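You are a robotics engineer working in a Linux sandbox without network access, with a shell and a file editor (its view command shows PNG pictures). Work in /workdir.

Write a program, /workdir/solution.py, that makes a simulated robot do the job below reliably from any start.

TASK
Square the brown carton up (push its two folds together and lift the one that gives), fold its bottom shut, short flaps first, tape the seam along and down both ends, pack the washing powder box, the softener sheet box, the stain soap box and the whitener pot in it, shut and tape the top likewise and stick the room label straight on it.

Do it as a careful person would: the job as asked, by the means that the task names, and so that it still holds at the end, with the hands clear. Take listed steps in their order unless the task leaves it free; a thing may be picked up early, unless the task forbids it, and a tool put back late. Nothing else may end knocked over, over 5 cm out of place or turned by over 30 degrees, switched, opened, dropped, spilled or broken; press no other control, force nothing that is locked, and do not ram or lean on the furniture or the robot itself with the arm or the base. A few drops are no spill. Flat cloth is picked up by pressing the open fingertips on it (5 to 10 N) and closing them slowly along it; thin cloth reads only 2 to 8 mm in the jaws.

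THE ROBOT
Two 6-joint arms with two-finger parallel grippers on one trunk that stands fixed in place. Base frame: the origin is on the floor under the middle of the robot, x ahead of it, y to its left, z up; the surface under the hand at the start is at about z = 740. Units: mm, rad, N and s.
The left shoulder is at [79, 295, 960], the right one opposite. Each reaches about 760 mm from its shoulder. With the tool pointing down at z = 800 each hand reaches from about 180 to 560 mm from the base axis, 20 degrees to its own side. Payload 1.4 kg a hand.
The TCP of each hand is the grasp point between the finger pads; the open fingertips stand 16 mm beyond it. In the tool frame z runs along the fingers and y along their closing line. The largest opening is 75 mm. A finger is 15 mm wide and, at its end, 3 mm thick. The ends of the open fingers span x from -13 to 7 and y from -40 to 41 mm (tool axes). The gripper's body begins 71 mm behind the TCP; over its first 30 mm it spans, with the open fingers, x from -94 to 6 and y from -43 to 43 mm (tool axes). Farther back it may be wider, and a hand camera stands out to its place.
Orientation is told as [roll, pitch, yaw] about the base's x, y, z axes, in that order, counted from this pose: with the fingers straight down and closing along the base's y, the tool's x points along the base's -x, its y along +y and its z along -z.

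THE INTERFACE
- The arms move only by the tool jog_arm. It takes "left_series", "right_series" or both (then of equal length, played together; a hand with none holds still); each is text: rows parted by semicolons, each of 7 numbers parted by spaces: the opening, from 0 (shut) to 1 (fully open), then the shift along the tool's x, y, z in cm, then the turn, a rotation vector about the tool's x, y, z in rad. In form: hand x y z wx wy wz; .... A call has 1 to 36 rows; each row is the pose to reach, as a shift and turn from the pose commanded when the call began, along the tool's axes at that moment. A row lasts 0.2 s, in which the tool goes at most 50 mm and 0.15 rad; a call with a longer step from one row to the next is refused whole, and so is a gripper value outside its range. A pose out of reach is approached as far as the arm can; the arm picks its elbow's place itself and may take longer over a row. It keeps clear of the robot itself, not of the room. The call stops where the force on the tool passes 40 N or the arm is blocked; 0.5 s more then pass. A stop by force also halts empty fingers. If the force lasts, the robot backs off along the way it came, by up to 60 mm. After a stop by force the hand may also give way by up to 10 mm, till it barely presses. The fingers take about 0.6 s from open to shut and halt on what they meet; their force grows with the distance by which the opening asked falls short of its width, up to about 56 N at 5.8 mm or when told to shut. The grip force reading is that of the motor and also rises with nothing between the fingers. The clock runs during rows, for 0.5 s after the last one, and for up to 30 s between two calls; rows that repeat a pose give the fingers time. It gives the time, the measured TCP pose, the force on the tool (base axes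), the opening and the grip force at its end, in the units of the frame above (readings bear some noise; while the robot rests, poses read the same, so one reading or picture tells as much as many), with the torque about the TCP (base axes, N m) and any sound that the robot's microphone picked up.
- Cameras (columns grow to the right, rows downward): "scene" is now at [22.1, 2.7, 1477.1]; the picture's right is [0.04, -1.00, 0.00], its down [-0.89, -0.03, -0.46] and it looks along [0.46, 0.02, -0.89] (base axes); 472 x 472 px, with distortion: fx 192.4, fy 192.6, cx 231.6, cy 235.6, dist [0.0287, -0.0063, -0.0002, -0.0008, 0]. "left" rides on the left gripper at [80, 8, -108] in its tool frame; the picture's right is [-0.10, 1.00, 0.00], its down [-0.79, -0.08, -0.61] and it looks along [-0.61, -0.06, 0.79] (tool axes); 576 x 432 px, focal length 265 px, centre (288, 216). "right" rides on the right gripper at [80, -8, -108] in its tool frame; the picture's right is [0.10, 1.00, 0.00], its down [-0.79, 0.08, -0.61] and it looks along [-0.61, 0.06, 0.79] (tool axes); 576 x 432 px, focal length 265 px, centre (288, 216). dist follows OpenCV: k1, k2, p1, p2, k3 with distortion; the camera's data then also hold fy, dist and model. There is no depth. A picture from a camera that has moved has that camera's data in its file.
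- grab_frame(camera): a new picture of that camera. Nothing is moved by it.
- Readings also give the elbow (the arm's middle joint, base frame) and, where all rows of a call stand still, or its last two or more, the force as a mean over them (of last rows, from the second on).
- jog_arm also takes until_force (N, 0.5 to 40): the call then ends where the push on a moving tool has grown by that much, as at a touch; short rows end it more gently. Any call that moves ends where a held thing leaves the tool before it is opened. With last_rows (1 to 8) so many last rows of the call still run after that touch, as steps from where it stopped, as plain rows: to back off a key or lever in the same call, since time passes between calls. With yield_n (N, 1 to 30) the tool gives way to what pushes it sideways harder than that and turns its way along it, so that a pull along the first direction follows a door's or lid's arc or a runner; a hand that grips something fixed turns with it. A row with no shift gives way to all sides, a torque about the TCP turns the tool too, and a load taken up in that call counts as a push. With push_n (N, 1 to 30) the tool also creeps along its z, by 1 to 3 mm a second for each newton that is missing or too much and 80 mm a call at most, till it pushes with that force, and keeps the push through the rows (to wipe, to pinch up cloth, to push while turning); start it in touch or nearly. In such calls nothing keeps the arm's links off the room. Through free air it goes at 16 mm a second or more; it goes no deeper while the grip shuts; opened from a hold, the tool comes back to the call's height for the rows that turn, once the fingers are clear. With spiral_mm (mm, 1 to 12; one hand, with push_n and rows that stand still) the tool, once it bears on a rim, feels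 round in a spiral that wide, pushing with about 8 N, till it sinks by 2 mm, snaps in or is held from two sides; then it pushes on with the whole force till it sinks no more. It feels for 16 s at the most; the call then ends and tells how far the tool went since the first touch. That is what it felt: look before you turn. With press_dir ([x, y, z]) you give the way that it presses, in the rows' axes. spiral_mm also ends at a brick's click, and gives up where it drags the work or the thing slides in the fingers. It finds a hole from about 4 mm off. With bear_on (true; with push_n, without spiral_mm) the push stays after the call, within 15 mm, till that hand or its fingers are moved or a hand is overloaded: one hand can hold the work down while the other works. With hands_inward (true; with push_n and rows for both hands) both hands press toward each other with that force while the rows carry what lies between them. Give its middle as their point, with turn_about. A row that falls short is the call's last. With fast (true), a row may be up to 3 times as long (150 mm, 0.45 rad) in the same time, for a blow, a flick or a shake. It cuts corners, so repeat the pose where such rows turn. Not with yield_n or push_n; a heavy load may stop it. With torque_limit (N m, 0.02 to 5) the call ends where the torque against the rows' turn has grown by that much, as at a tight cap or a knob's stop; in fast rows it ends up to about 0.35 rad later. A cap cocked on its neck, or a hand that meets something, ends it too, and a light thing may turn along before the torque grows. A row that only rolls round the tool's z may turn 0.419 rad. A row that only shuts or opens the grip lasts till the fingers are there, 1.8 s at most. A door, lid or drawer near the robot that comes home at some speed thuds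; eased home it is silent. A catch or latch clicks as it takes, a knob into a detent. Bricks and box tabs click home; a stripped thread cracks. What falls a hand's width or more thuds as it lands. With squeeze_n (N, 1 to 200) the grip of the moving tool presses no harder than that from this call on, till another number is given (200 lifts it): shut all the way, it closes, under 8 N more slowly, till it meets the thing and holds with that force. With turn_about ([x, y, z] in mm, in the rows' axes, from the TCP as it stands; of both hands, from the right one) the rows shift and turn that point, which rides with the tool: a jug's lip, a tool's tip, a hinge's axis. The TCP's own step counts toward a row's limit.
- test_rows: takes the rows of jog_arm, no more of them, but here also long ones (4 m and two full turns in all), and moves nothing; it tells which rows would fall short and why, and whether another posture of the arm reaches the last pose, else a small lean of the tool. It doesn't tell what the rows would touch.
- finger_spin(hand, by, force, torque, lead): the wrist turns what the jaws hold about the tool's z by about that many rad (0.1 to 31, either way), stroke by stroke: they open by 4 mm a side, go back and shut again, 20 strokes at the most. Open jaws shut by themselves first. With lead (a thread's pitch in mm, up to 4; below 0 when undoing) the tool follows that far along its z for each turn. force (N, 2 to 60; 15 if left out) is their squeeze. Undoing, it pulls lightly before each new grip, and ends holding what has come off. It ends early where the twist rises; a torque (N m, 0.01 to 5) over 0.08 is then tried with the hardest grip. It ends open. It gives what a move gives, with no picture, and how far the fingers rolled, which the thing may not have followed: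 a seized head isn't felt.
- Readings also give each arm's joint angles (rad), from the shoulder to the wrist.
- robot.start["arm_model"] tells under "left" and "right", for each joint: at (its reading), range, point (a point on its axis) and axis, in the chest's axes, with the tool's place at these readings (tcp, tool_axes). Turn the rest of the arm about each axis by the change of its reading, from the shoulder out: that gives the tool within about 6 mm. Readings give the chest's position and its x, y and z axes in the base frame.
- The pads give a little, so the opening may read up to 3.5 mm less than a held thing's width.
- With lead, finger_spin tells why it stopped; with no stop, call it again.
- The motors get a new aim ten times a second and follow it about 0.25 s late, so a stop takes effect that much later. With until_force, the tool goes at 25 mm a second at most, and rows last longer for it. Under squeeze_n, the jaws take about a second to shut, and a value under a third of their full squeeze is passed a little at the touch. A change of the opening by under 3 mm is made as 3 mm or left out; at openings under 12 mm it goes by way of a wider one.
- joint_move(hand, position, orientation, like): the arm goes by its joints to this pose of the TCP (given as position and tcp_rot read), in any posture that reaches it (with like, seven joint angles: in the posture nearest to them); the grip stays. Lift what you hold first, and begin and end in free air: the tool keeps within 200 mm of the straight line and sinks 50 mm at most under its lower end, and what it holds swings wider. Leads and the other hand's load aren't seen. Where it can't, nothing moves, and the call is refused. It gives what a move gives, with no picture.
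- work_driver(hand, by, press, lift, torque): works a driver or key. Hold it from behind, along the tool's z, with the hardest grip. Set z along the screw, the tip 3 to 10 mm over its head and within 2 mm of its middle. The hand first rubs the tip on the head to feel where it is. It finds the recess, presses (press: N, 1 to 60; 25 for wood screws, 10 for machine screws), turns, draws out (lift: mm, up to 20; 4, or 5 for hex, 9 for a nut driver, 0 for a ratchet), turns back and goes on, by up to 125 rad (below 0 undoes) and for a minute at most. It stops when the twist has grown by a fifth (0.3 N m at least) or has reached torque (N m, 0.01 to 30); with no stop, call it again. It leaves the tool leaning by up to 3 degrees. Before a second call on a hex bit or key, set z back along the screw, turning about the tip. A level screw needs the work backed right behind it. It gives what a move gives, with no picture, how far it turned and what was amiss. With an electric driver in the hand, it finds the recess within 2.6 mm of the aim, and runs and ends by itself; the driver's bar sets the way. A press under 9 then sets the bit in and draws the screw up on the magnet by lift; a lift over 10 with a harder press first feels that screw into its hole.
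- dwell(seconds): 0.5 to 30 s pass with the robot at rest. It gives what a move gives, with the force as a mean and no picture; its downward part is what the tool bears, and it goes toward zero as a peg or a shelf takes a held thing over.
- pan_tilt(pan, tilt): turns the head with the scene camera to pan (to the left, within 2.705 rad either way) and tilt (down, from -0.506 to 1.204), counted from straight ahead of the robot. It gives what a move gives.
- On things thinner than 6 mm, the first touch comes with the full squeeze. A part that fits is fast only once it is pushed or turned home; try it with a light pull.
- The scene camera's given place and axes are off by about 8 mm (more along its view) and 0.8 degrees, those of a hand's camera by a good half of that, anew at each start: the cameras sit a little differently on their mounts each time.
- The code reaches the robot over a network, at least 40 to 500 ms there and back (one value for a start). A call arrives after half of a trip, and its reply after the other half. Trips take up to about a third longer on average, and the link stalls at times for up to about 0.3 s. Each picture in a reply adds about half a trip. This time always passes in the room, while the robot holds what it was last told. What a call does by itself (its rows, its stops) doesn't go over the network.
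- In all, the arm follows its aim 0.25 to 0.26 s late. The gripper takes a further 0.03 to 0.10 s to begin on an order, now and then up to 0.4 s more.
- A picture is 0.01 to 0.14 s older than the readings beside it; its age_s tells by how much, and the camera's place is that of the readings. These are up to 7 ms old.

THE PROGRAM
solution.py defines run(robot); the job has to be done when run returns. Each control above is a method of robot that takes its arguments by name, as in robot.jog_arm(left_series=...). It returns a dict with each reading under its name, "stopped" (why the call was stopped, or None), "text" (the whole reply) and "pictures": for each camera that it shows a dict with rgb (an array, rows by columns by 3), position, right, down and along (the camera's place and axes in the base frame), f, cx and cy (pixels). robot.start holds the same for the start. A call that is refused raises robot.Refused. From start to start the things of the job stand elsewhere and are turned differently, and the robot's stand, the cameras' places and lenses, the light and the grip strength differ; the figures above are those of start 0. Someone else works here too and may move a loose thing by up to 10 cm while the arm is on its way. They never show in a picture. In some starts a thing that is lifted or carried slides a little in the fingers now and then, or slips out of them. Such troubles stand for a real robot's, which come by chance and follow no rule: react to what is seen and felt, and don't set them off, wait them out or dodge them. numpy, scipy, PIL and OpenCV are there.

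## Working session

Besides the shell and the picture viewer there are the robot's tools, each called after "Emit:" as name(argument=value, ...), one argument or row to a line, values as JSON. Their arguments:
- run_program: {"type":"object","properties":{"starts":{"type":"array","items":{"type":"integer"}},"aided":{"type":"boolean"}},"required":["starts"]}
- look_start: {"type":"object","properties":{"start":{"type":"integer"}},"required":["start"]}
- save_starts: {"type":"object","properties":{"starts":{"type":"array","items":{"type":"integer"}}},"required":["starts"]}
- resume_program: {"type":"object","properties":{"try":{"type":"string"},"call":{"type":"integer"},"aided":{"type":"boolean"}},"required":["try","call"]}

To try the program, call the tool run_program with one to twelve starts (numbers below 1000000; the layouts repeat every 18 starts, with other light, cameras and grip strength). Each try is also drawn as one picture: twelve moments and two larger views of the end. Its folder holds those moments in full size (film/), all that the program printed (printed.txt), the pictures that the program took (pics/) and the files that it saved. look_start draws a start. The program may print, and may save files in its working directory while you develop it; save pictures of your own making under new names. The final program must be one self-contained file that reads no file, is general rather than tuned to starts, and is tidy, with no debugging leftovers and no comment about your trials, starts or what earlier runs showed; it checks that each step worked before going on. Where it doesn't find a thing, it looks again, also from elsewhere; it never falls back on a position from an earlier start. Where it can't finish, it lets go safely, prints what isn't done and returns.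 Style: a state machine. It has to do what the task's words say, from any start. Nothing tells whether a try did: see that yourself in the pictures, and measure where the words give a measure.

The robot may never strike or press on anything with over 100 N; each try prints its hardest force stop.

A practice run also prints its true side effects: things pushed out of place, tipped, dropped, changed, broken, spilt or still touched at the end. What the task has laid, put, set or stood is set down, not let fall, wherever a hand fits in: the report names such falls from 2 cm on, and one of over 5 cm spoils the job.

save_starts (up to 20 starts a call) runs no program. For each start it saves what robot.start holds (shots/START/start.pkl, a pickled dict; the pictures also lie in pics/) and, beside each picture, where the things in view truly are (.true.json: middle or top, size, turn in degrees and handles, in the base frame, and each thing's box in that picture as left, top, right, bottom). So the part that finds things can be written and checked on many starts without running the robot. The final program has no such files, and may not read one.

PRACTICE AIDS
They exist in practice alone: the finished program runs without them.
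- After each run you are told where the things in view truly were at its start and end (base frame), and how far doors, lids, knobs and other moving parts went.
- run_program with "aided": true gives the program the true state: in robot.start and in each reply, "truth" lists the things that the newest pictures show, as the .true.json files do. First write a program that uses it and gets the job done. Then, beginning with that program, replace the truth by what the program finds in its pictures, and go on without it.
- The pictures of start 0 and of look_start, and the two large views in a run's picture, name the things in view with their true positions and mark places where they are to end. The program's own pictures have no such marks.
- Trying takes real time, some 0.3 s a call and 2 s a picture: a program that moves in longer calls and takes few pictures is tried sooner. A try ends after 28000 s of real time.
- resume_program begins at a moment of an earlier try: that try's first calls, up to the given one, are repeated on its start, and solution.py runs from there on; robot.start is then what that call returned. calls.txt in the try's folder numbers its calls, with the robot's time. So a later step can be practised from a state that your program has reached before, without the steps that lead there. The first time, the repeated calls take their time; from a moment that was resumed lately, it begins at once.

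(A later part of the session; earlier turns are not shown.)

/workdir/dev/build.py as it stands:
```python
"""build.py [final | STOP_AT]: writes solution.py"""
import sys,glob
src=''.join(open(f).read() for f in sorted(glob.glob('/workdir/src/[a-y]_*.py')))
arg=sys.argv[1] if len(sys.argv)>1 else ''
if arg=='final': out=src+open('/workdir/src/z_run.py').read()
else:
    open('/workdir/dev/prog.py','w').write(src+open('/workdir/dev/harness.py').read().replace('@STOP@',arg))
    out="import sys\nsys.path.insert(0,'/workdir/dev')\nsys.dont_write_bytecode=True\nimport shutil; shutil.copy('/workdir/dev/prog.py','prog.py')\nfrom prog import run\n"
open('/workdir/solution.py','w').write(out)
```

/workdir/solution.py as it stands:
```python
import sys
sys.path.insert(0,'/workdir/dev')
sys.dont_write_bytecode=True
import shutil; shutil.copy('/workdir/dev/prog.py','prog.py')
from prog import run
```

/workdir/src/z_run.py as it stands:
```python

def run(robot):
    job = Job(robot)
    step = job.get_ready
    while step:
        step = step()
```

```bash
cd /workdir && cat dev/st.py dev/gun.py dev/vis.py; sed -n 60,150p dev/col.py
```

```text
from lib import *
def flat_pose(b):
    t=b.T('brown carton'); Y=rz(t['yaw']+90); c=V(*t['centre']); c[2]=740
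    return c-75*Y[:,1],t['yaw']+90
def drag(b,goal):
    c,a=flat_pose(b); G=0.02
    def w(c,a,z,f=0,**k):
        o=dict(k)
        for h,s in SIDE.items():
            p=tip(c+rz(a)@V(0,s*120,z),ori(0,-10,a-s*10)); o[h]=(*(load(h,p,[0,0,-f]) if f else p),G)
        return o
    b.path([w(c,a,120),w(c,a,25),w(c,a,6,n=3),w(c,a,6,6,n=2)],hold=2); b.show()
    b.path([w(goal,0,6,6,step=15)],hold=2); b.carton()
    c,a=flat_pose(b); goal=goal+(goal-c)
    b.path([w(goal,-a,6,6,step=15)],hold=2); b.carton()
    c,a=flat_pose(b)
    b.path([w(c,a,6,n=2),w(c,a,60,n=4)]); b.carton()
def square(b,yB,top=116,wait=4):
    c,a=flat_pose(b); Y=rz(a); offL=V(0,20,16); gL=.53
    P=lambda y,z: c+Y@V(0,y,z)
    RL=Y@ori(-25); RR=Y@ori(5); ey=Y[:,1]; ez=V(0,0,1)
    b.path([dict(left=(*tip(P(205,70),RL,offL),gL),right=(*tip(P(-200,70),RR),.02)),dict(left=tip(P(203,25),RL,offL),right=tip(P(-198,25),RR)),dict(left=tip(P(203,-4),RL,offL),right=tip(P(-196,-6),RR),n=3)],hold=2); b.show()
    for f,z in ((3,0),(8,0),(14,0),(14,10),(14,20),(18,30),(22,40),(22,60)):
        b.move(left=load('left',tip(P(182-z*z/440,z-1),RL,offL),-f*ey+ez*(f*z/370+(1 if z else -1)),offL),right=load('right',tip(P(-192,0),RR),f*ey-5*ez),n=2,hold=1)
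    b.show(); b.carton()
    off=V(0,20,14)
    def step(th,f,yC=-196,zC=0,al=5,n=3):
        k=np.clip((th-18)/72,0,1); t=np.radians(th)
        A=P(yC+153+220*np.cos(t),2+220*np.sin(t)); C=P(yC,zC); d=unit(C-A)
        RL=Y@ry(-25*k)@ori(-25-10*min(1,2*k)); RR=Y@ry(-10*k)@ori(al)
        return dict(left=load('left',tip(A,RL,off),f*d,off),right=load('right',tip(C,RR),-f*(d@ey)*ey-2*(zC<1)*ez),n=n)
    for s in ((20,12),(25,7),(35,5),(45,4),(55,3),(60,1,-196,10,10)):
        b.path([step(*s)],hold=1); b.carton()
    yC=yB-150-c[1]
    b.path([step(68,1,(yC-196)/2,15,25),step(78,1,yC,15,35),step(90,1,yC,15,45)],hold=1); b.carton()
    b.path([step(t,1,yC,15,58,n=1) for t in range(90,top-5,4)],hold=2); b.carton('top'); b.show()
    for i in range(wait): b.dwell(30)
    b.path([step(t,0,yC,15,58,n=1) for t in range(top-8,89,-3)],hold=1); b.carton()
    p,R=b.cmd['left']; b.path([dict(left=(p+(0,50,15),R),n=10),dict(left=(p+(0,130,20),R),n=8)]); b.carton()
    p,R=b.cmd['right']; b.path([dict(right=(p+(0,-50,40),R)),dict(right=(p+(0,-80,150),R))]); b.carton()
def tube(b):
    """centre and axes (x: bottom to top, y: towards the front wall)"""
    f=V(*b.T('brown carton')['centre']); k=b.T('back wall'); 
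    return (f+V(*k['centre']))/2,f-V(*k['centre']),V(*k['axis'])
def tipover(b,c,yaw,goal,z1,p0=-50,f=8,ang=90,g=.8,lift=55):
    Y=rz(yaw)
    b.path([both(c+V(0,0,90),Y@ry(p0+10),half=130,g=g),both(c,Y@ry(p0),half=110,g=g)],hold=1)
    b.path([both(c,Y@ry(p0),half=78,n=4,g=g),both(c,Y@ry(p0),f,n=3,g=g)],hold=2); b.show(); b.carton()
    hi=V(*goal,max(c[2],z1)+lift)
    b.path([both(hi,ry(p0),f,n=5,g=g)],hold=1); b.carton()
    b.path([both(hi+V(0,0,(z1-max(c[2],z1))*max(0,t-45)/45),ry(p0+t),f,g=g) for t in range(5,ang+1,5)],hold=1); b.show(); b.carton()
    b.path([both(V(*goal,z1-5),ry(p0+ang),f,n=6,g=g)],hold=2); b.show(); b.carton()
    b.path([both(V(*goal,z1),ry(p0+ang),0,n=3,g=g),both(V(*goal,z1+10),ry(p0+ang),0,half=120,n=3,g=g),both(V(*goal,z1+80),ry(0),0,half=150,g=g)],hold=1); b.carton()
def clearp(h,q):
    P,R=fk(h,q); o=[]
    for a,b_,r in ((P[1],P[2],32),(P[2],P[3],35),(P[3],P[3]+R[:,2]*90,40)):
        for t in np.linspace(0,1,6):
            p=a+(b_-a)*t; o.append(np.hypot(max(p[0]-155,0),max(p[2]-890,0))-r)
    return min(o)
def margin(h,poses):
    m=9
    for p in poses:
        q,g=ik(h,*p[:2]); m=min(m,g,clearp(h,q)/100)
    return m
def tipover(b,c,yaw,goal,z1,f=8,ang=90,g=.8,lift=55,kap=35):
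    Y=rz(yaw); I=np.eye(3); top=max(c[2],z1)+lift; G=V(*goal,0); Z=V(0,0,1)
    A=[(c+90*Z,Y,10,130,0,1),(c,Y,0,110,0,1)]
    B=[(c,Y,0,78,0,4),(c,Y,0,78,f,3)]
    C=[((c+G)/2*(1,1,0)+Z*top,rz(yaw/2),0,78,f,5)]+[(G+Z*(top+(z1+lift-top)*max(0,t-45)/45),I,t,78,f,1) for t in range(5,ang+1,5)]
    D=[(G+Z*(z1-5),I,ang,78,f,6)]
    E=[(G+Z*z1,I,ang,78,0,3),(G+Z*(z1+10),I,ang,120,0,3),(G+Z*(z1+80),I,ang-30,150,0,1)]
    def pose(h,w,p0):
        R=w[1]@ry(p0+w[2]); p=clamp(h,w[0],R,kap,w[3])
        return (*(load(h,p,R@V(0,-SIDE[h]*w[4],0)) if w[4] else p),g)
    P0={}
    for h in SIDE:
        sc={p0:margin(h,[pose(h,w,p0) for w in A+B+C[::3]+D+E]) for p0 in range(-70,-19,5)}; P0[h]=max(sc,key=sc.get); print(h,P0[h],round(sc[P0[h]],2))
    for part in (A,B,C,D,E):
        b.path([dict(n=w[5],**{h:pose(h,w,P0[h]) for h in SIDE}) for w in part],hold=2); b.carton()
        if part is B or part is D: b.show()
def standup(b,c,yaw,th,goal,f=8,g=1,kap=30,up=40,lift=55):
    """tall tube with centre c, corner angle th -> standing bottom up"""
    Z=V(0,0,1); G=V(*goal,0); z1=863
    def pose(h,w,p0):
        c,yw,t,th,out,f=w[:6]; s=SIDE[h]; Rb=rz(yw)@ry(t); L=rx(th-90)
        R=Rb@L@ry(p0)
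        at=c+Rb@(V(0,s*75,0)+L@V(0,s*(3+out),up))
        p=clamp(h,at,R,kap,0)
        return (*(load(h,p,Rb@V(0,-s*f,0)) if f else p),g)
    A=[(c+70*Z,yaw,10,th,50,0,1),(c,yaw,0,th,30,0,1)]
    B=[(c,yaw,0,th,0,0,4),(c,yaw,0,th,0,f,3)]
    B2=[(c*(1,1,0)+Z*853,yaw,0,90,0,f,3)]
    C=[((c+G)/2*(1,1,0)+Z*(z1+lift),yaw/2,0,90,0,f,5)]+[(G+Z*(z1+lift),0,t,90,0,f,1) for t in range(5,91,5)]
    D=[(G+Z*(z1-5),0,90,90,0,f,6)]
    E=[(G+Z*z1,0,90,90,0,0,3),(G+Z*(z1+10),0,90,90,40,0,3),(G+Z*(z1+80),0,60,90,70,0,1)]
    P0={}
    for h in SIDE:
        sc={p0:min(.15,margin(h,[pose(h,w,p0) for w in A+B+C[::3]+D+E])) for p0 in range(-90,-19,5)}; P0[h]=max(sc,key=sc.get); print(h,P0[h],round(sc[P0[h]],2))
    for part in (A,B[:1],B[1:],B2,C[:1],C[1:10],C[10:],D,E):
        b.path([dict(n=w[6],**{h:pose(h,w,P0[h]) for h in SIDE}) for w in part],hold=2); b.carton()
        if part is B2 or part is D: b.show()
def cpose(h,c,t=0,out=0,f=0,p0=-70,up=40,kap=30,g=1,yaw=0,sh=0):
    """clamp pose; c tube centre, t pitch of the tube (0 lying, 90 standing), sh shear"""
    s=SIDE[h]; Rb=rz(yaw)@ry(t); d=rx(sh)@V(0,s,0)
    p=clamp(h,c+Rb@(75*d+V(0,s*(3+out),up)),Rb@ry(p0),kap,0)
    return (*(load(h,p,-f*Rb@d) if f else p),g)
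def cl(c,n=1,**k): return dict(n=n,**{h:cpose(h,V(*c),**k) for h in SIDE})
def cw(c,psi=0,p=0,out=0,f=0,half=78,kap=30,g=1,**k):
    w=dict(k)
    for h,s in SIDE.items():
        P=clamp(h,V(*c),rz(psi)@ry(p),kap,half+out)
        w[h]=(*(load(h,P,rz(psi)@V(0,-s*f,0)) if f else P),g)
    return w
def box(b,dry=None):
    """centre of the walls and yaw of the seam, from the truth"""
    if DRY and dry: return V(*dry[:3]),dry[3]
    if not (b.T('brown carton') and b.T('back wall')):
        if dry: print('no truth'); return V(*dry[:3]),dry[3]
    f=V(*b.T('brown carton')['centre']); k=V(*b.T('back wall')['centre']); d=f-k
    if d[1]<0: d=-d
    return (f+k)/2,np.degrees(np.arctan2(d[1],d[0]))-90
def arc(c,psi,n,d,al,rho=50,gap=8,lat=0):
    """point on the outer face of the flap with outward normal n (carton axes), turned in by al"""
    n=V(*n,0); a=np.radians(al); ez=V(0,0,1)
    return c+rz(psi)@(n*d+48*ez+rho*(ez*np.cos(a)-n*np.sin(a))+gap*(n*np.cos(a)+ez*np.sin(a))+lat*np.cross(ez,n))
def c3(c,psi=0,p=0,out=0,f=0,half=78,kap=30,**k):
    w=cw(c,psi,p,out,f,half,kap,1,**k); w['right']=(*w['right'][:2],.02); return w
def turn(b,c,psi,goal,z1,lift,f=9,kap=42,p0=-62):
    Z=V(0,0,1); G=V(*goal,0); top=c[2]+lift
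    def w(c,psi=0,t=0,out=0,f=0,**k): return c3(c,psi,p0+t,out,f,kap=kap,**k)
    b.path([w(c+90*Z,psi,20,70),w(c,psi,0,30)],hold=1); b.obs=()
    b.path([w(c,psi,0,0,n=3),w(c,psi,0,0,f,n=3)],hold=2); b.show(); b.carton()
    b.path([w(G+top*Z,0,0,0,f,n=6)],hold=1); b.carton()
    for T in ((8,16,24,32,40,48),(56,64,72,80,90)): b.path([w(G+top*Z,0,t,0,f,n=2) for t in T],hold=1); b.carton()
    b.show()
    b.path([w(G+(z1-8)*Z,0,90,0,f,step=12)],hold=2); b.show(); b.carton()
    b.path([w(G+z1*Z,0,90,0,0,n=4),w(G+(z1+10)*Z,0,90,40,n=3),w(G+(z1+80)*Z,0,60,70)],hold=1); b.carton()
from st import *
ROLL=V(141.5,-50.5,0); 
def grip(gam,ug=-85,flip=1,deep=8):
    """tool pose in gun frame"""
    g=np.radians(gam); z=V(np.sin(g),0,-np.cos(g)); x=flip*V(-np.cos(g),0,-np.sin(g))
    return V(ug,-17,0)+deep*z,frame(z,x)
def gunR(psi,beta):
    b=np.radians(beta); u=V(np.cos(b),0,-np.sin(b)); v=V(np.sin(b),0,np.cos(b))
    return rz(psi)@np.column_stack([u,v,np.cross(u,v)])
def hand(roller,Rg,G): return roller+Rg@(G[0]-ROLL),Rg@G[1]
def tpath(H):
    return [(150,H-40,85),(122,H-50,85),(122,H+5,85),(90,H+12,75),(30,H+12,70),(-40,H+12,50),(-110,H+12,35),(-122,H-30,35),(-122,H-75,35),(-122,H-75,60)]
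if __name__=='__main__':
  for cx in (360,420):
    for flip in (1,-1):
      print('cx',cx,'flip',flip,' psi 15..-75')
      for gam in (-30,-15,0,15,30,45):
        G=grip(gam,flip=flip); o=[]
        for psi in range(15,-76,-15):
            o.append('/'.join('%5.2f'%margin('right',[hand(V(cx,-20,z)+rz(psi)@V(s,0,0),gunR(psi,be),G) for s,z,be in tpath(H)]) for H in (911,836)))
        print('%4d'%gam,'  '.join(o))
def gunpose(b,dry=None):
    if DRY and dry: return V(*dry[:2],769),dry[2]
    t=b.T('red tape gun'); print('   gun',t['centre'],t['yaw'],t['tilt']); return V(*t['centre']),t['yaw']
def swing(b,c,yaw,by):
    P0=c+rz(yaw)@V(50,0,0); sg=np.sign(by)
    def w(a,gap,z,**k):
        p=P0+rz(yaw+a)@V(-135,-17+sg*(22+gap),0); p[2]=z
        return dict(k,right=(*tip(p,ori(0,0,60 if sg>0 else -80)),.02))
    b.path([w(0,20,930),w(0,20,762)],hold=1)
    b.path([w(a,0,762,n=2) for a in np.linspace(0,by,7)],hold=2)
    b.path([w(by,25,762,n=2),w(by,25,900)])
GUNPTS=np.array([(u,v,w) for w in (-29,29) for u,v in [(35.5+54*np.cos(a),8.5+54*np.sin(a)) for a in np.arange(12)*np.pi/6]+[(141.5+12*np.cos(a),-50.5+12*np.sin(a)) for a in np.arange(8)*np.pi/4]+[(130,-25)]]+[(u,v,w) for u in (-153,-93,-33) for v in (-29,-5) for w in (-19,19)])
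def gunof(pose,G):
    Rg=pose[1]@G[1].T; return pose[0]-Rg@G[0],Rg
def gunpts(pose,G):
    c,Rg=gunof(pose,G); return c+GUNPTS@Rg.T
def gload(P,G,f=(0,0,0),W=5.8,dq=0):
    """command that holds the gun at hand pose P while its roller pushes with f"""
    q=ik('right',*P[:2])[0]; com=G[1].T@(V(20,0,0)-G[0]); ro=G[1].T@(ROLL-G[0])
    d=(jac('right',q,com).T@V(0,0,W,0,0,0)+jac('right',q,ro).T@np.r_[f,0,0,0])/KJ
    A,R=fk('right',q+d+dq); return A[-1],R
def roller(P,G):
    c,Rg=gunof(P,G); u=Rg[:,0]
    return c+Rg@ROLL,np.degrees(np.arctan2(-u[2],Rg[2,1]))
def truegun(b,G):
    """gun centre and axes from the truth"""
    c0,R0_=gunof(b.pose('right'),G); t=b.T('red tape gun')
    if DRY or not t or 'handles' not in t: return c0,R0_
    from scipy.optimize import least_squares
    c=V(*t['centre']); h=V(*t['handles'][0])
    def f(w):
        R=Rot.from_rotvec(w).as_matrix()@R0_
        return np.r_[c+R@V(-93,-17.5,0)-h,2*(np.degrees(np.arccos(R[2,2]))-t['tilt']),w*3]
    return c,Rot.from_rotvec(least_squares(f,np.zeros(3)).x).as_matrix()@R0_
def trueG(b,G):
    """grip transform that makes the readings agree with the truth now"""
    c,R=truegun(b,G); p,Rh=b.pose('right'); return R.T@(p-c),R.T@Rh
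class GS:
    """servo of the gun's roller in the box frame"""
    def __init__(s,b,c,psi,G,top=52,true=True,skew=0):
        s.b,s.c,s.psi,s.G0,s.top,s.true,s.skew=b,c,psi,G,top,true,skew; s.G=s.Gc=trueG(b,G) if true else G
        s.off=V(0,0,0)
    def cmd(s,x,y,z,be,f):
        P=hand(s.c+rz(s.psi)@(V(x,y,s.top+z)+s.off),gunR(s.psi+s.skew,be),s.Gc)
        return gload(P,s.Gc,rz(s.psi)@f,W=4)
    def at(s,x,y,z,be,fx,fz):
        for i in range(3): s.off=s.off+rz(-s.psi)@(roller(s.b.cmd['right'],s.Gc)[0]-roller(s.cmd(x,y,z,be,V(fx,0,fz)),s.Gc)[0])
    def now(s):
        p,be=roller(s.b.pose('right'),s.G); return rz(-s.psi)@(p-s.c)-V(0,0,s.top),be
    def go(s,wps,n=2,gain=.6,rep=0,tol=3,say=True,look=None):
        b=s.b
        for k,(x,y,z,be,*f) in enumerate(list(wps)+[wps[-1]]*rep):
            f=V(f[0],0,f[1]) if f else V(0,0,0)
            b.path([dict(right=s.cmd(x,y,z,be,f),n=n)],hold=1)
            if s.true: s.G=trueG(b,s.G0)
            p,bb=s.now(); e=V(x,y,z)-p
            if f.any(): e-=unit(f)*(e@unit(f))
            if not DRY: s.off=np.clip(s.off+gain*e,-40,40)
            if say and not DRY: print(b.n,(x,y,z,be),p,round(bb),b.F('right'),end=''); b.carton()
            if look and look(k): b.pic('left'); b.pic('right')
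            if k>=len(wps)-1 and np.linalg.norm(e)<tol: break
from lib import *
def hsv(p): return cv2.cvtColor(p['rgb'],cv2.COLOR_RGB2HSV).astype(int).transpose(2,0,1)
def blobs(m,amin=10):
    n,l,st,ce=cv2.connectedComponentsWithStats(m.astype(np.uint8))
    return [np.argwhere(l==i)[:,::-1].astype(float) for i in range(1,n) if st[i,4]>=amin]
def findgun(p):
    H,S,Vv=hsv(p); red=((H<6)|(H>172))&(S>130)&(Vv>90); B=[]
    for q in blobs(red,40):
        g=ground(p,q,793); c=g.mean(0); w,v=np.linalg.eigh(np.cov(g[:,:2].T))
        if 150<c[0]<750 and -800<c[1]<-100: B.append((c,np.sqrt(w)*2,v[:,1],len(q)))
    return B
    """stage 0 before the flap, 1 round its edge, 2 pinched"""
    w=dict(k); t=np.radians(th)
    for h in hands:
        s=SIDE[h]; cc=V(*c)+Rc@V(s*75*np.cos(t),0,0); half=75*np.sin(t)-2
        P=ear(h,cc,Rc,phi,p,-1,half,50,lat,g)
        if stage<2:
            e=cc+Rc@V(lat,s*half,123); P=(*tip(e,P[1],(0,0,-8 if stage else 45)),1)
        w[h]=P
    return w
def view(h,eye,target,angs=(25,38,50),g=1):
    """best hand pose with its camera at eye and target in view"""
    d=unit(V(*target)-V(*eye)); best=None
    for ang in angs:
        dt=V(-np.sin(np.radians(ang)),0,np.cos(np.radians(ang)))
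        for ro in range(0,360,15):
            R=rot(d,ro)@frame(d,(0.01,0.02,1))@frame(dt,(1,0,0)).T
            P=(V(*eye)-R@V(80,8*SIDE[h],-108),R,g); s=min(score(h,[P])[0],.3)-ang/1000
            if best is None or s>best[0]: best=(s,P)
    return best[1]
def jline(h,A,B,n=10,lift=0):
    """waypoints from pose A to pose B, straight in joint angles"""
    qa,qb=ik(h,*A[:2])[0],ik(h,*B[:2])[0]; o=[]
    for t in np.linspace(0,1,n+1)[1:]:
        P,R=fk(h,qa+(qb-qa)*t); o.append({h:(P[-1]+V(0,0,lift*np.sin(np.pi*t)),R,*B[2:])})
    return o
def fpt(c,Rc,i,al,rho=55,gap=3,lat=0):
    """point on the outer face of upper flap i (-x,+x,-y,+y), turned in by al; and the inward normal"""
    n,d=((V(-1,0,0),108),(V(1,0,0),108),(V(0,-1,0),73),(V(0,1,0),73))[i]; a=np.radians(al); ez=V(0,0,1)
    m=n*np.cos(a)+ez*np.sin(a)
    return V(*c)+Rc@(n*d+48*ez+rho*(ez*np.cos(a)-n*np.sin(a))+gap*m+lat*np.cross(ez,n)),-Rc@m
def aim(az,el,roll=0):
    """tool pointing to azimuth az, el degrees below level, rolled from camera-below"""
    return rz(az)@ry(el-90)@R0@rz(roll)
def best(h,f,grid,top=5):
    o=[]
    for g in itertools.product(*grid):
        poses,obs=f(*g); o.append((*score(h,poses,obs),g))
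    o.sort(key=lambda t:-t[0])
    for s,r,g in o[:top]: print(h,g,round(s,2),np.round(r,2).tolist())
    return o
def shortw(c,psi,an,af,gap=3,fn=None,ff=None,rho=50,**k):
    w=dict(k); Rc=rz(psi)
    for h,i,a,f in (('left',0,an,fn),('right',1,af,ff)):
        if a is None: continue
        t=np.clip(a/90,0,1); R=aim(-35,50+10*t,0) if i==0 else aim(90,38+28*t,30)
        p,n=fpt(c,Rc,i,a,rho,gap); w[h]=(*load(h,tip(p,R),n*(min(4,a/7) if f is None else f)),.02)
    return w
def longw(c,psi,a,gap=3,f=None,rho=50,lat=(0,0),hands=('left','right'),**k):
    w=dict(k); Rc=rz(psi)
    for h,i,l in (('left',3,lat[0]),('right',2,lat[1])):
        if h not in hands: continue
        t=np.clip(a/90,0,1); R=aim(-SIDE[h]*80+psi/2,15+30*t,0)
        p,n=fpt(c,Rc,i,a,rho,gap,l); w[h]=(*load(h,tip(p,R),n*(min(5,a/6) if f is None else f)),.02)
    return w
def fpinch(c,Rc,a=60,cam=-1,lat=30,be=0,rho=50,g=0,back=0):
    """diagonal pinch on the far (+x) short flap; be = tool tilt out of the flap's plane"""
    u=V(np.sin(np.radians(be)),0,np.cos(np.radians(be))); k=np.radians(a); ey=V(0,1,0)
    z=-u*np.cos(k)+ey*np.sin(k); x=cam*(ey*np.cos(k)+u*np.sin(k))
    return (*tip(c+Rc@(V(108,lat,48+rho)+back*u),Rc@frame(z,x),(0,0,10)),g)
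def hook(c,psi,al,f=0,up=0,over=25,az=15,**k):
    """right finger laid over the edge of the far short flap, turned in by al"""
    Rc=rz(psi); t=np.clip((al-30)/70,0,1); R=aim(az+psi,30+35*t,0)
    e,n=fpt(c,Rc,1,al,75,0); p,_=fpt(c,Rc,1,al,52,3)
    A=tip(e,R,(7,0,16-over)); B=tip(p,R,(4,0,16)); m=np.clip((al-30)/30,0,1)
    d=unit(V(0,0,-1)+m*n)
    return dict(k,right=(*load('right',(A[0]*(1-m)+B[0]*m+V(0,0,up),R),f*d),.02))
def endpose(b,name='left',dry=(375,-20,863,0)):
    """carton centre and yaw as the far short wall implies them"""
    if DRY: return V(*dry[:3]),dry[3]
    t=b.T(name+' wall'); ax=V(*b.T(name+' bottom flap')['axis']); psi=(np.degrees(np.arctan2(ax[1],ax[0]))+180)%180-90
    c=V(*t['centre'])-rz(psi)@V(110,0,0); c[2]=863; return c,psi
def epinch(c,Rc,s,p,lat,rho=50,g=0,cam=1,half=73):
    """pinch on the long flap at side s, tool turned by p in the flap's plane"""
    k=np.radians(p); u=V(0,0,1); ex=V(1,0,0)
    z=-u*np.cos(k)-ex*np.sin(k); x=cam*(-ex*np.cos(k)+u*np.sin(k))
    return (*tip(c+Rc@(V(lat,s*half,48+rho)),Rc@frame(z,x),(0,0,10)),g)
def nearpose(b,dry=(375,-20,863,0),name='right'):
    if DRY: return V(*dry[:3]),dry[3]
    t=b.T(name+' wall'); ax=V(*b.T(name+' bottom flap')['axis']); psi=(np.degrees(np.arctan2(ax[1],ax[0]))+180)%180-90
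    c=V(*t['centre'])+rz(psi)@V(110,0,0); c[2]=863; return c,psi
def tipnow(b,h,off=(0,0,16)):
    p,R=b.pose(h); return p+R@V(*off)
def pfold(c,Rc,al,a=55,lat=20,rho=48,g=0,back=0):
    """diagonal pinch on the far short flap, turned in by al"""
    H=c+Rc@V(108,0,48); Q=Rc@ry(-al); k=np.radians(a); u=V(0,0,1); ey=V(0,1,0)
    R=Q@frame(-u*np.cos(k)+ey*np.sin(k),-(ey*np.cos(k)+u*np.sin(k)))
    return (*tip(H+Q@V(0,lat,rho),R,(0,0,10+back)),g)
def strad(c,Rc,i,z,w,xm,lat=35,lean=10):
    """open jaws astride short wall i, their middle xm inside the hinge, tips z above it"""
    s=1 if i==0 else -1
    return (*tip(c+Rc@V(s*(xm-108),s*lat,48+z),Rc@ry(-lean)@ori(0,0,-90*s)),w/75)
```

```bash
cd /workdir && for r in 044 048 052 056 057; do echo "#### $r"; cat runs/${r}_start0/solution.py; done; grep -n "def aim" -A4 dev/lib.py dev/col.py
```

```text
#### 044
import sys; sys.path.insert(0,'/workdir/dev')
from col import *
def run(robot):
    b=Bot(robot,res=(39,26)); Z=V(0,0,1)
    c=V(407,-56,853); Rc=ry(-90); b.obs=panels(c,Rc,(0,None,0,0))
    P=lambda back,g,be=22: fpinch(c,Rc,55,-1,20,be,48,g,back)
    A=P(75,.8)
    b.move(right=(b.cmd['right'][0]+V(0,-60,60),None)); b.path(jline('right',b.cmd['right'],(A[0]+V(0,-150,20),A[1],.8)))
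    b.path([dict(right=A),dict(right=P(0,.8),step=15)],hold=1); b.carton(); b.show(); b.pic('right')
    b.path([dict(right=P(0,0),n=6)],hold=2); b.carton(); b.show(); b.pic('right')
    p,RL=b.pose('left'); b.path([dict(left=(p+V(0,0,8),RL),n=4),dict(left=(p+V(0,25,40),RL),n=4),dict(left=(p+V(0,200,40),RL))],hold=1); b.carton()
    c1=V(385,-20,861); b.obs=()
    def S(t):
        return dict(right=fpinch(c+(c1-c)*t+Z*(45*np.sin(np.pi*t)**.6+(t>0)*(t<1)*20),ry(-90+90*t),55,-1,20,22*max(0,1-3*t),48))
    b.path([S(t) for t in np.arange(1,7)/12],hold=1); b.carton(); b.pic('scene')
    b.path([S(t) for t in np.arange(7,12)/12]+[dict(right=(S(1)['right'][0]+25*Z,S(1)['right'][1]))],hold=1); b.carton()
    b.path([S(1)|dict(n=5)],hold=2); b.carton(); b.show(); b.pic('scene')
    c,psi=box(b,(385,-20,863,0)); print(c,psi)
    b.obs=panels(c,rz(psi))
    W=shortw(c+rz(psi)@V(0,130,30),psi,0,None,28); b.path(jline('left',b.cmd['left'],W['left']))
    b.path([shortw(c,psi,0,None,25)],hold=1); b.carton(); b.obs=()
    for a0,a1 in ((-5,45),(45,90),(90,130)):
        b.path([shortw(c,psi,a,None) for a in range(a0+5,a1+1,5)],hold=2); b.carton(); print(box(b))
    b.show(); b.pic('scene')
    b.path([shortw(c,psi,a,None,10,0,0) for a in (120,105,90,75)]+[dict(left=tip(c+V(-70,20,150),aim(-35,45,0)))],hold=1); b.carton(); print(box(b))
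#### 048
import sys; sys.path.insert(0,'/workdir/dev')
from col import *
def run(robot):
    b=Bot(robot,res=(47,39)); Z=V(0,0,1)
    c0,psi=nearpose(b,(370,-77,863,4)); c1,_=endpose(b,dry=(366,-35,863,4)); Rc=rz(psi); print(c0,c1,psi)
    hold=(*b.pose('right'),0); b.dq={'left':np.zeros(6),'right':ik('right',*b.cmd['right'])[0]-ik('right',*hold[:2])[0]}
    def N(x,z,m,f,el,g=0):
        c=c0+(c1-c0)*m; d=unit(V(z,0,-x)) if x>0 else V(1,0,0)
        w=dict(left=(*tip(c+Rc@V(-108+x,0,48+z),aim(-40,el,30)),.02,Rc@d*f))
        if g==0: w['right']=(*hold[:2],0,-Rc@V(d[0],0,0)*f)
        return w
    say=lambda E:(print(*E,end=''),b.carton())
    b.servo([N(-25,58,0,0,45),N(-5,58,0,0,45),N(8,58,.3,2,45),N(18,56,.7,3,47),N(30,52,1,4,50),N(42,43,1,4,52),N(48,32,1,4,54)],say=say,keep=True); b.show()
    b.move(right=(*b.pose('right'),.5),n=3); b.carton()
    b.servo([N(51,15,1,4,57,1),N(52,0,1,4,60,1),N(50,-15,1,4,60,1),N(45,-27,1,4,60,1)],rep=2,say=say,keep=True)
    b.show(); b.pic('scene')
#### 052
import sys; sys.path.insert(0,'/workdir/dev')
from col import *
def run(robot):
    b=Bot(robot,res=(49,56)); Z=V(0,0,1)
    c,psi=box(b,(371,-62,863,10)); Rc=rz(psi); print(c,psi); b.carton()
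    def S(h,x,z,f=4,lat=0):
        s=SIDE[h]; d=unit(V(s*z,0,-x)) if x>0 else V(s,0,0); t=np.clip(x/50,0,1)
        R=aim(-40,45+15*t,30) if s>0 else aim(60,70,-20)
        return (*tip(c+Rc@V(s*(x-108),lat,48+z),rz(psi)@R),.02,Rc@d*f)
    say=lambda E:(print(*E,end=''),b.carton())
    b.dq={h:ik(h,*b.cmd[h])[0]-ik(h,*b.pose(h))[0] for h in SIDE}
    p,R=b.pose('left'); L=lambda k:(*tip(p+R[:,2]*16,rz(psi)@aim(-40,60-k,30-k)),.02)
    b.servo([dict(left=L(8)),dict(left=L(16))],say=say,keep=True); b.dq['right']*=.5
    b.servo([dict(right=S('right',*a)) for a in ((48,28),(51,15),(52,0),(50,-13),(47,-22))],rep=2,say=say,keep=True)
    b.show()
    b.path([dict(right=S('right',50,20)[:3]),dict(right=S('right',50,110)[:3]),dict(right=(*tip(c+Rc@V(0,-143,220),aim(75,18,0)),.02))],hold=1); b.carton()
    b.dq['left']*=.5
    b.servo([dict(left=S('left',*a)) for a in ((48,28),(51,15),(52,0),(50,-13),(47,-22))],rep=2,say=say,keep=True)
    b.path([dict(left=S('left',50,20)[:3]),dict(left=S('left',50,110)[:3]),dict(left=(*tip(c+Rc@V(0,103,200),aim(-75,18,0)),.02))],hold=1); b.carton()
    b.pic('scene')
#### 056
import sys; sys.path.insert(0,'/workdir/dev')
from col import *
def run(robot):
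    b=Bot(robot,res=(55,112)); Z=V(0,0,1)
    c,psi=box(b,(375,-56,863,10.5)); Rc=rz(psi); print(c,psi); b.carton()
    say=lambda E:(print(*E,end=''),b.carton())
    for h,i in (('left',0),('right',1)):
        S=lambda *a,**k:{h:strad(c,Rc,i,*a,lean=15,**k)}; s=SIDE[h]
        up={h:(*tip(c+Rc@V(-s*85,s*15,140),Rc@ry(-15)@aim(-90*s,50,0)),1)}
        b.obs=panels(c,Rc,(90,90,0,0))[5:]
        b.path([up,S(32,75,17)]); b.obs=()
        b.servo([S(20,75,17),S(0,75,17),S(-20,75,15),S(-38,75,10),S(-40,55,12),S(-40,40,10),S(-40,28,7)],rep=1,say=say); b.show(hands=[h])
        b.dwell(2); b.carton()
        b.path([S(-40,75,10)],hold=3); b.carton()
        b.path([S(32,75,17),up,{h:(*tip(c+Rc@V(0,s*143,220),aim(-s*75,18,0)),.02)}],hold=1); b.carton()
        c,psi=box(b,(*c,psi)); Rc=rz(psi); print(c,psi)
    b.obs=panels(c,Rc,(90,90,0,0))
    def G(h,x,z,f=5):
        s=SIDE[h]; d=unit(V(0,-s*z,-x)) if x>0 else V(0,-s,0); t=np.clip(x/50,0,1)
        return (*tip(c+Rc@V(0,s*(73-x),48+z),aim(-s*75+psi/2,18+12*t,0)),.02,Rc@d*f)
    b.path([{h:G(h,-30,130)[:3] for h in SIDE},{h:G(h,-28,58)[:3] for h in SIDE}]); b.carton(); b.obs=()
    b.servo([{h:G(h,*a) for h in SIDE} for a in ((-15,58,0),(0,58,1),(12,56,2),(24,51,4))],say=say)
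    if not DRY and b.T('front bottom flap') and b.T('front bottom flap')['now']<14: return
    b.servo([{h:G(h,*a) for h in SIDE} for a in ((36,41),(45,30),(51,16),(53,3),(53,0))],rep=1,say=say,keep=True)
    b.show(); b.dwell(5); b.carton(); b.pic('scene')
    b.path([{h:G(h,40,40)[:3] for h in SIDE},{h:G(h,-30,90)[:3] for h in SIDE}],hold=1); b.carton(); b.pic('scene')
#### 057
import sys; sys.path.insert(0,'/workdir/dev')
from col import *
from gun import *
def sides(c,psi,out=0,f=0,z=10,**k):
    return dict(k,**{h:(*load(h,tip(c+rz(psi)@V(0,s*(78+out),z),aim(-90+psi if s>0 else 70,45,0)),rz(psi)@V(0,-s*f,0)),1 if s>0 else .02) for h,s in SIDE.items()})
def run(robot):
    b=Bot(robot,res=(56,151)); Z=V(0,0,1)
    c,psi=box(b,(378,-33,863,29)); print(c,psi); g=V(420,-40,863); gp=-12
    b.path([sides(c,psi,40,z=60),sides(c,psi,25),sides(c,psi,0,n=3),sides(c,psi,0,6,n=2)],hold=1); b.carton()
    b.path([sides(c+(g-c)*t,psi+(gp-psi)*t,0,6,n=2) for t in np.linspace(0,1,6)[1:]],hold=2); b.carton()
    b.path([sides(g,gp,0,n=2),sides(g,gp,40,n=2),sides(g,gp,80,z=110)]); b.carton()
    c,psi=box(b,(*g,gp)); print(c,psi); b.obs=panels(c,rz(psi),(90,90,52,52))
    b.path([dict(right=(V(330,-280,930),ori(0,0,60),.02))])
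    swing(b,V(302,-385,769),-17,55)
    b.path([dict(right=(V(330,-230,930),ori(0,0,0),1))]); b.pic('scene')
    gc,yaw=gunpose(b,(310,-430,38))
    G=grip(15,ug=-55,flip=-1); P=(gc+rz(yaw)@G[0],rz(yaw)@G[1])
    b.jm('right',P[0]+140*Z,P[1])
    b.path([dict(right=(*P,1),step=25)],hold=1); b.settle(right=P)
    b.path([dict(right=(None,None,0))],hold=3); b.show(hands=['right']); b.gun=G; b.strict=False
    b.path([dict(right=(P[0]+170*Z,P[1]),step=10)],hold=2); b.show(hands=['right'])
    def H(x,y,z,be): return gload(hand(c+rz(psi)@V(x,y,52+z),gunR(psi,be),G),G,W=4)
    b.path(jline('right',b.cmd['right'],H(60,-170,60,70),lift=60),hold=2); b.show(hands=['right']); gunpose(b,(0,0,0))
    def L(y,z,f=0): return dict(left=(*tip(c+rz(psi)@V(-20,y,52+z),aim(-70+psi,8,0),(7,0,16)),.02,V(0,0,-f)))
    b.path([{'left':L(-28,75)['left'][:3]}]); b.obs=()
    say=lambda E:(print(*E,end=''),b.carton())
    b.servo([L(-28,50),L(-28,30,5),L(-28,12,8),L(-28,2,10)],rep=2,say=say); b.show(); b.pic('left'); b.pic('scene')
dev/col.py:90:def aim(az,el,roll=0):
dev/col.py-91-    """tool pointing to azimuth az, el degrees below level, rolled from camera-below"""
dev/col.py-92-    return rz(az)@ry(el-90)@R0@rz(roll)
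dev/col.py-93-def best(h,f,grid,top=5):
dev/col.py-94-    o=[]
```

```bash
cd /workdir && for r in 067 069 072 073; do echo "#### $r"; cat runs/${r}_start0/solution.py; done; cat runs/072_start0/printed.txt | head -70 | cut -c1-200
```

```text
#### 067
import sys; sys.path.insert(0,'/workdir/dev')
from col import *
from gun import *
def run(robot):
    b=Bot(robot,res=(59,187)); Z=V(0,0,1)
    p,R=b.cmd['left']; b.path([dict(left=(p+V(0,20,70),R)),dict(left=(p+V(-30,150,110),R,.8))])
    G=grip(15,ug=-50,flip=-1)
    c,psi=V(422,-37,863),-5; b.obs=panels(c,rz(psi),(90,90,52,52))
    def H(x,y,z,be): return gload(hand(c+rz(psi)@V(x,y,52+z),gunR(psi,be),G),G,W=4)
    for k in range(1):
        gc,yaw=V(357,-579,769),66; P=(gc+rz(yaw)@G[0],rz(yaw)@G[1])
        b.jm('right',P[0]+90*Z,P[1])
        b.pic('right')
        if b.T('red tape gun') and not DRY: gc,yaw=gunpose(b); P=(gc+rz(yaw)@G[0],rz(yaw)@G[1])
        b.path([dict(right=(None,None,1),n=3),dict(right=(*P,1),step=25)],hold=1); b.settle(right=P)
        b.path([dict(right=(None,None,0))],hold=3); b.show(hands=['right']); b.gun=G
        b.path([dict(right=(P[0]+V(0,60,110),P[1]),step=20)],hold=2)
        if b.last['right_grip_width']>10 or DRY:
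            b.path(jline('right',b.cmd['right'],H(130,-40,70,70),lift=30),hold=2); b.show(hands=['right'])
        if b.last['right_grip_width']>10 or DRY: break
        b.pic('scene'); return
    def L(z,w,f=0): return dict(left=(*tip(c+rz(psi)@V(-70,0,52+z),aim(psi,62,0)),w/75,V(0,0,-f)))
    b.path([{'left':(*tip(c+rz(psi)@V(-70,130,140),aim(psi,55,0)),.8)},{'left':L(70,60)['left'][:3]}]); b.carton(); b.obs=()
    say=lambda E:(print(*E,end=''),b.carton())
    b.servo([L(45,60),L(30,56,4),L(15,44,9),L(0,38,15)],rep=1,say=say); b.show(); b.pic('right'); b.pic('scene')
    print(b.T('red tape gun')); c1,R1=truegun(b,G); print(c1+R1@ROLL,roller(b.pose('right'),G))
#### 069
import sys; sys.path.insert(0,'/workdir/dev')
from col import *
from gun import *
def run(robot):
    b=Bot(robot,res=(68,226)); Z=V(0,0,1)
    G=grip(15,ug=-50,flip=-1); b.gun=G
    c,psi=V(400,-39,863),-4
    p,R=b.pose('left'); b.path([dict(left=(p,R),n=4),dict(left=(p+V(-10,0,30),R),n=4)]); b.carton()
    P=view('left',c+V(-120,270,120),c+V(-110,0,40))
    b.path([dict(left=(p+V(-20,140,40),R))]); b.carton(); b.obs=panels(c,rz(psi),(90,90,90,90))
    b.path(jline('left',b.cmd['left'],P)); b.pic('left'); b.pic('right'); b.obs=()
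    g=GS(b,c,psi,G)
    g.go([(15,0,12,68,0,-6),(0,0,12,62,0,-6),(-25,0,12,55,0,-6),(-50,0,12,50,0,-6),(-75,0,12,45,0,-6),(-100,0,12,45,0,-6),(-112,0,12,45,0,-5),(-122,0,8,45,2,-3),(-126,0,-3,45,3,0),(-126,0,-18,45,3,0),(-126,0,-33,45,3,0),(-126,0,-48,45,3,0),(-126,0,-60,45,3,0)],look=lambda k:k in(4,8,10,12))
    b.pic('scene')
#### 072
import sys; sys.path.insert(0,'/workdir/dev')
from col import *
from gun import *
def run(robot):
    b=Bot(robot,res=(69,240)); Z=V(0,0,1)
    G=grip(15,ug=-50,flip=-1); b.gun=G
    c,psi=V(395,-37,863),-3
    def L(z,f=0): return dict(left=(*tip(c+rz(psi)@V(70,0,52+z),aim(-75,50,0)),.02,V(0,0,-f)))
    b.obs=panels(c,rz(psi),(90,90,90,90)); b.path(jline('left',b.cmd['left'],L(60)['left'][:3])); b.obs=()
    b.servo([L(15),L(0,15)]); b.show()
    b.pic('right'); g=GS(b,c,psi,G); g.at(-112,0,12,45,0,-5); print(g.off)
    g.go([(-105,0,12,38,0,-9),(-114,0,12,35,0,-9),(-120,0,10,35,1,-6),(-126,0,-10,35,6,0),(-126,0,-15,35,11,0),(-126,0,-30,35,11,0),(-126,0,-45,35,11,0),(-126,0,-60,35,11,0),(-126,0,-35,35,11,0),(-126,0,-10,35,11,0),(-140,0,-10,40),(-140,0,40,55),(-80,0,40,70)])
    b.pic('scene'); b.pic('left')
    b.path([{'left':L(60)['left'][:3]},{'left':(L(60)['left'][0]+V(0,200,30),None)}])
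    g.skew=-8
    g.go([(-40,0,40,85),(-10,0,40,100),(0,0,25,100),(0,0,12,100,0,-7),(-25,0,12,100,0,-7),(-50,0,12,100,0,-7),(-50,0,12,112,0,-7),(-25,0,12,112,0,-7),(-50,0,12,112,0,-7),(-75,0,12,112,0,-7),(-75,0,12,124,0,-7),(-50,0,12,124,0,-7),(-75,0,12,124,0,-7),(-100,0,12,124,0,-7),(-100,0,12,135,0,-7),(-100,0,50,125)],n=3)
    b.pic('scene')
#### 073
import sys; sys.path.insert(0,'/workdir/dev')
from col import *
from gun import *
def run(robot):
    b=Bot(robot,res=(72,277)); Z=V(0,0,1)
    G=grip(15,ug=-50,flip=-1); b.gun=G
    c,psi=V(423,-33,863),-2; b.obs=panels(c,rz(psi),(90,90,90,90))
    gc,yaw=V(330,-480,769),55; P=(gc+rz(yaw)@G[0],rz(yaw)@G[1])
    b.path([dict(right=gload(hand(c+V(-40,-20,120),gunR(-10,75),G),G,W=4))])
    b.path(jline('right',b.cmd['right'],gload((P[0]+V(0,40,110),P[1]),G,W=4),lift=30),hold=1)
    b.path([dict(right=gload((P[0]+30*Z,P[1]),G,W=4)),dict(right=P,step=8)],hold=2); b.show(hands=['right']); b.gun=None
    b.path([dict(right=(None,None,1),n=4),dict(right=(P[0]+120*Z,P[1]))]); b.pic('scene')
    W=c3(c+90*Z,psi,-42,70,kap=42)
    for h in SIDE: b.path(jline(h,b.cmd[h],W[h]))
    turn(b,V(423,-33,860),psi,(400,-10),853.7,55); b.pic('scene')
    b.obs=panels(V(397,-10,854),ry(90),(90,90,90,90))
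    turn(b,V(400,-10,853.7),0,(400,-10),795,25); b.pic('scene')
243  l p [456.5 -20.5 925.5] err [ 35.7 -29.   81.4] rerr [-10.3 -10.5  -1.4] F [-0.4  1.6 20.9] w 1.7 0.5
243  r p [ 186.3  -22.3 1082.1] err [2.5 3.3 7.8] rerr [ 0.5 -1.8  0.6] F [3.1 2.1 2.3] w 21.8 55.7
[ 8.6 -0.9  2.3]
245 (-105, 0, 12, 38) [-104.5   -1.6   10.9] 40 [0.7 0.1 8. ]    245  C[403.0, 37.0, 864.0] y177.0 t90 bBf=90.3 fBf=90.3 rBf=90.2 rw=87.4
246 (-114, 0, 12, 35) [-134.   -34.5  -49.9] 41 [-0.7 -0.4 -2.6]    246  C[404.0, 37.0, 864.0] y177.0 t90 bBf=90.3 fBf=90.3 rBf=90.2 rw=87.4
247 (-120, 0, 10, 35) [-127.1  -26.3  -61.2] 42 [-3.9 -3.6 -7.5]    247  C[404.0, 37.0, 864.0] y177.0 t90 bBf=90.3 fBf=90.3 rBf=90.2 rw=87.4
  # 248 ['heard: rip']
248 (-126, 0, -10, 35) [-106.    23.9  -26.2] 38 [-6.8 -3.3 -6.5]    248  C[420.0, 30.0, 864.0] y178.0 t90 bBf=90.3 fBf=90.3 rBf=90.2 rw=87.4
249 (-126, 0, -15, 35) [-90.3  19.7   4.5] 35 [-6.7  1.7 -6.1]    249  C[433.0, 29.0, 874.0] y178.0 t90 bBf=90.3 fBf=90.3 rBf=90.2 rw=87.4
250 (-126, 0, -30, 35) [-84.5  10.9  -3.1] 33 [-7.2  6.   1.1]    250  C[437.0, 29.0, 877.0] y178.0 t90 bBf=90.3 fBf=90.3 rBf=90.2 rw=87.4
  # 251 ['heard: rip']
251 (-126, 0, -45, 35) [-77.5  -7.5 -37.2] 32 [-7.4  0.   0.2]    251  C[449.0, 30.0, 864.0] y177.0 t90 bBf=90.3 fBf=90.3 rBf=90.2 rw=87.4
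  # 252 ['heard: rip']
252 (-126, 0, -60, 35) [-79.3  -3.5 -56.5] 33 [-9.3 -1.5  1.4]    252  C[449.0, 30.0, 864.0] y177.0 t90 bBf=90.3 fBf=90.3 rBf=90.2 rw=87.4
253 (-126, 0, -35, 35) [-77.9  -4.8 -50.1] 33 [ -6.9   2.5 -10. ]    253  C[449.0, 30.0, 864.0] y177.0 t90 bBf=90.3 fBf=90.3 rBf=90.2 rw=87.4
  # 254 ['heard: rip']
254 (-126, 0, -10, 35) [-78.6   2.5 -12.5] 33 [-6.   3.3 -9.7]    254  C[449.0, 30.0, 864.0] y177.0 t90 bBf=90.3 fBf=90.3 rBf=90.2 rw=87.4
255 (-140, 0, -10, 40) [-108.8    3.8  -32.1] 40 [ 0.2  0.9 -9.6]    255  C[449.0, 30.0, 864.0] y177.0 t90 bBf=90.3 fBf=90.3 rBf=90.2 rw=87.4
256 (-140, 0, 40, 55) [-124.4   12.1   35.6] 54 [-2.7 -1.5 -9. ]    256  C[449.0, 30.0, 864.0] y177.0 t90 bBf=90.3 fBf=90.3 rBf=90.2 rw=87.4
257 (-80, 0, 40, 70) [-73.6  -4.5  32.8] 70 [ -4.4  -2.  -10.6]    257  C[449.0, 30.0, 864.0] y177.0 t90 bBf=90.3 fBf=90.3 rBf=90.2 rw=87.4
261 (-40, 0, 40, 85) [-38.4  -0.8  36.8] 84 [ -6.4  -1.2 -11. ]    261  C[426.0, 42.0, 864.0] y178.0 t90 bBf=90.3 fBf=90.3 lw=87.4 rBf=90.2
  # 262 ['heard: snap']
262 (-10, 0, 40, 100) [-10.7   1.8  37.4] 98 [ -9.8  -1.2 -12. ]    262  C[426.0, 42.0, 864.0] y178.0 t90 bBf=90.3 fBf=90.3 lw=87.4 rBf=90.2
263 (0, 0, 25, 100) [-12.9  -2.7  30.2] 100 [-7.8 -0.1 -8.3]    263  C[426.0, 42.0, 864.0] y178.0 t90 bBf=90.3 fBf=90.3 lw=87.4 rBf=90.2
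  # 264 ['heard: rip']
264 (0, 0, 12, 100) [-6.7 -4.9 11.7] 101 [4.1 0.1 6.3]    264  C[426.0, 42.0, 864.0] y178.0 t90 bBf=90.3 fBf=90.3 lw=87.4 rBf=90.2
265 (-25, 0, 12, 100) [-6.7  3.  10.8] 99 [10.3 -0.7  8. ]    265  C[426.0, 42.0, 864.0] y178.0 t90 bBf=90.3 fBf=90.3 lw=87.4 rBf=90.2
  # 266 ['heard: rip']
266 (-50, 0, 12, 100) [-40.8  -5.   11.2] 98 [ 8.6 -0.7  8.3]    266  C[426.0, 42.0, 864.0] y178.0 t90 bBf=90.3 fBf=90.3 lw=87.4 rBf=90.2
267 (-50, 0, 12, 112) [-40.7   7.7  11.6] 107 [-7.9 -0.7 -1.1]    267  C[426.0, 42.0, 864.0] y178.0 t90 bBf=90.3 fBf=90.3 lw=87.4 rBf=90.2
268 (-25, 0, 12, 112) [-39.3   0.7  10.1] 110 [-10.3   1.4  -4. ]    268  C[426.0, 42.0, 864.0] y178.0 t90 bBf=90.3 fBf=90.3 lw=87.4 rBf=90.1
  # 269 ['heard: rip']
269 (-50, 0, 12, 112) [-57.8   1.5  10.5] 112 [11.4 -1.4  7.3]    269  C[426.0, 42.0, 864.0] y178.0 t90 bBf=90.3 fBf=90.3 lw=87.4 rBf=90.1
  # 270 ['heard: rip']
270 (-75, 0, 12, 112) [-79.9  -1.4  11.5] 113 [10.1 -1.6  8.1]    270  C[425.0, 43.0, 864.0] y178.0 t90 bBf=90.3 fBf=90.3 lw=87.4 rBf=90.1
271 (-75, 0, 12, 124) [-78.4  -0.9  12.1] 122 [-9.1  1.9 -2.6]    271  C[426.0, 42.0, 864.0] y178.0 t90 bBf=90.3 fBf=90.3 lw=87.4 rBf=90.1
  # 272 ['heard: rip']
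272 (-50, 0, 12, 124) [-56.5   0.4  11.9] 124 [-13.4   2.4  -4.7]    272  C[426.0, 42.0, 864.0] y178.0 t90 bBf=90.3 fBf=90.3 lw=87.4 rBf=90.1
  # 273 ['heard: rip']
273 (-75, 0, 12, 124) [-85.3  -5.7  10.8] 127 [12.5 -1.6  6.7]    273  C[425.0, 43.0, 865.0] y178.0 t90 bBf=90.3 fBf=90.3 lw=87.4 rBf=90.1
  # 274 ['heard: snap']
274 (-100, 0, 12, 124) [-93.4  -5.2   4.7] 125 [11.5 -3.   6.6]    274  C[428.0, 43.0, 864.0] y178.0 t90 bBf=90.3 fBf=90.3 lw=87.4 rBf=90.1
275 (-100, 0, 12, 135) [-89.8   0.3   9.6] 129 [-11.9   1.6   2. ]    275  C[428.0, 45.0, 864.0] y178.0 t90 bBf=90.3 fBf=90.3 lw=87.4 rBf=90.1
276 (-100, 0, 50, 125) [-95.6  -1.   37.7] 124 [ 2.5 -1.3 -5.2]    276  C[428.0, 44.0, 864.0] y178.0 t90 bBf=90.3 fBf=90.3 lw=87.4 rBf=90.1
```

View /workdir/start0/pics/000_scene.png

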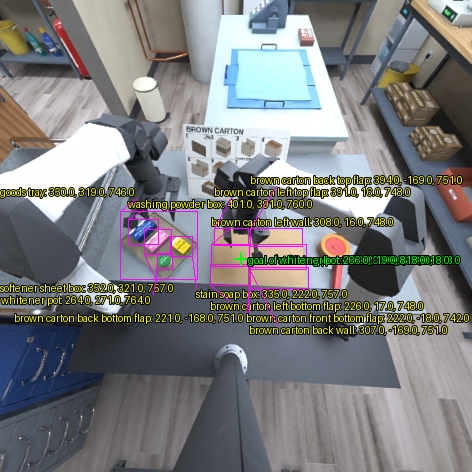

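```bash
cd /workdir && python dev/build.py && for s in 0 4 8 12 15; do echo "-- $s"; timeout 300 python dev/dry2.py $s 2>&1 | cut -c1-220 | tail -12; done; nproc
```

```text
-- 0
    stand_up:1048 r ik -0.13@48/50 [0.74, -1.66, 2.98, 0.47, 1.32, -1.31]; r room 6
TROUBLE 74 stand_up the right hand cannot reach [ 220. -154.  989.]  
get_ready@0 calibrate@6 place_flat@40 open_carton@49 stand_up@73 end@74 clock 168 real 2  
-- 4
    park:825 l ik 0.06@0/33 [0.16, 0.12, 1.54, 1.48, 1.58, 0.18]
    stand_up:1048 r ik -0.13@48/50 [0.74, -1.66, 2.98, 0.47, 1.32, -1.31]; r room 6
TROUBLE 73 stand_up the right hand cannot reach [ 220. -154.  989.]  
get_ready@0 calibrate@5 place_flat@39 open_carton@48 stand_up@72 end@73 clock 164 real 2  
-- 8
    place_flat:960 l room 9; r room -17
    place_flat:961 l room 9; r room -25
    place_flat:962 r room -22
    stand_up:1048 r ik -0.13@48/50 [0.74, -1.66, 2.98, 0.47, 1.32, -1.31]; r room 6
TROUBLE 74 stand_up the right hand cannot reach [ 220. -154.  989.]  
get_ready@0 calibrate@6 place_flat@40 open_carton@49 stand_up@73 end@74 clock 162 real 2  
-- 12
    stand_up:1048 r ik -0.13@48/50 [0.74, -1.66, 2.98, 0.47, 1.32, -1.31]; r room 6
TROUBLE 72 stand_up the right hand cannot reach [ 220. -154.  989.]  
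get_ready@0 calibrate@5 place_flat@38 open_carton@47 stand_up@71 end@72 clock 162 real 2  
-- 15
    stand_up:1048 r ik -0.13@48/50 [0.74, -1.66, 2.98, 0.47, 1.32, -1.31]; r room 6
TROUBLE 72 stand_up the right hand cannot reach [ 220. -154.  989.]  
get_ready@0 calibrate@6 place_flat@39 open_carton@47 stand_up@71 end@72 clock 165 real 2  
2
```

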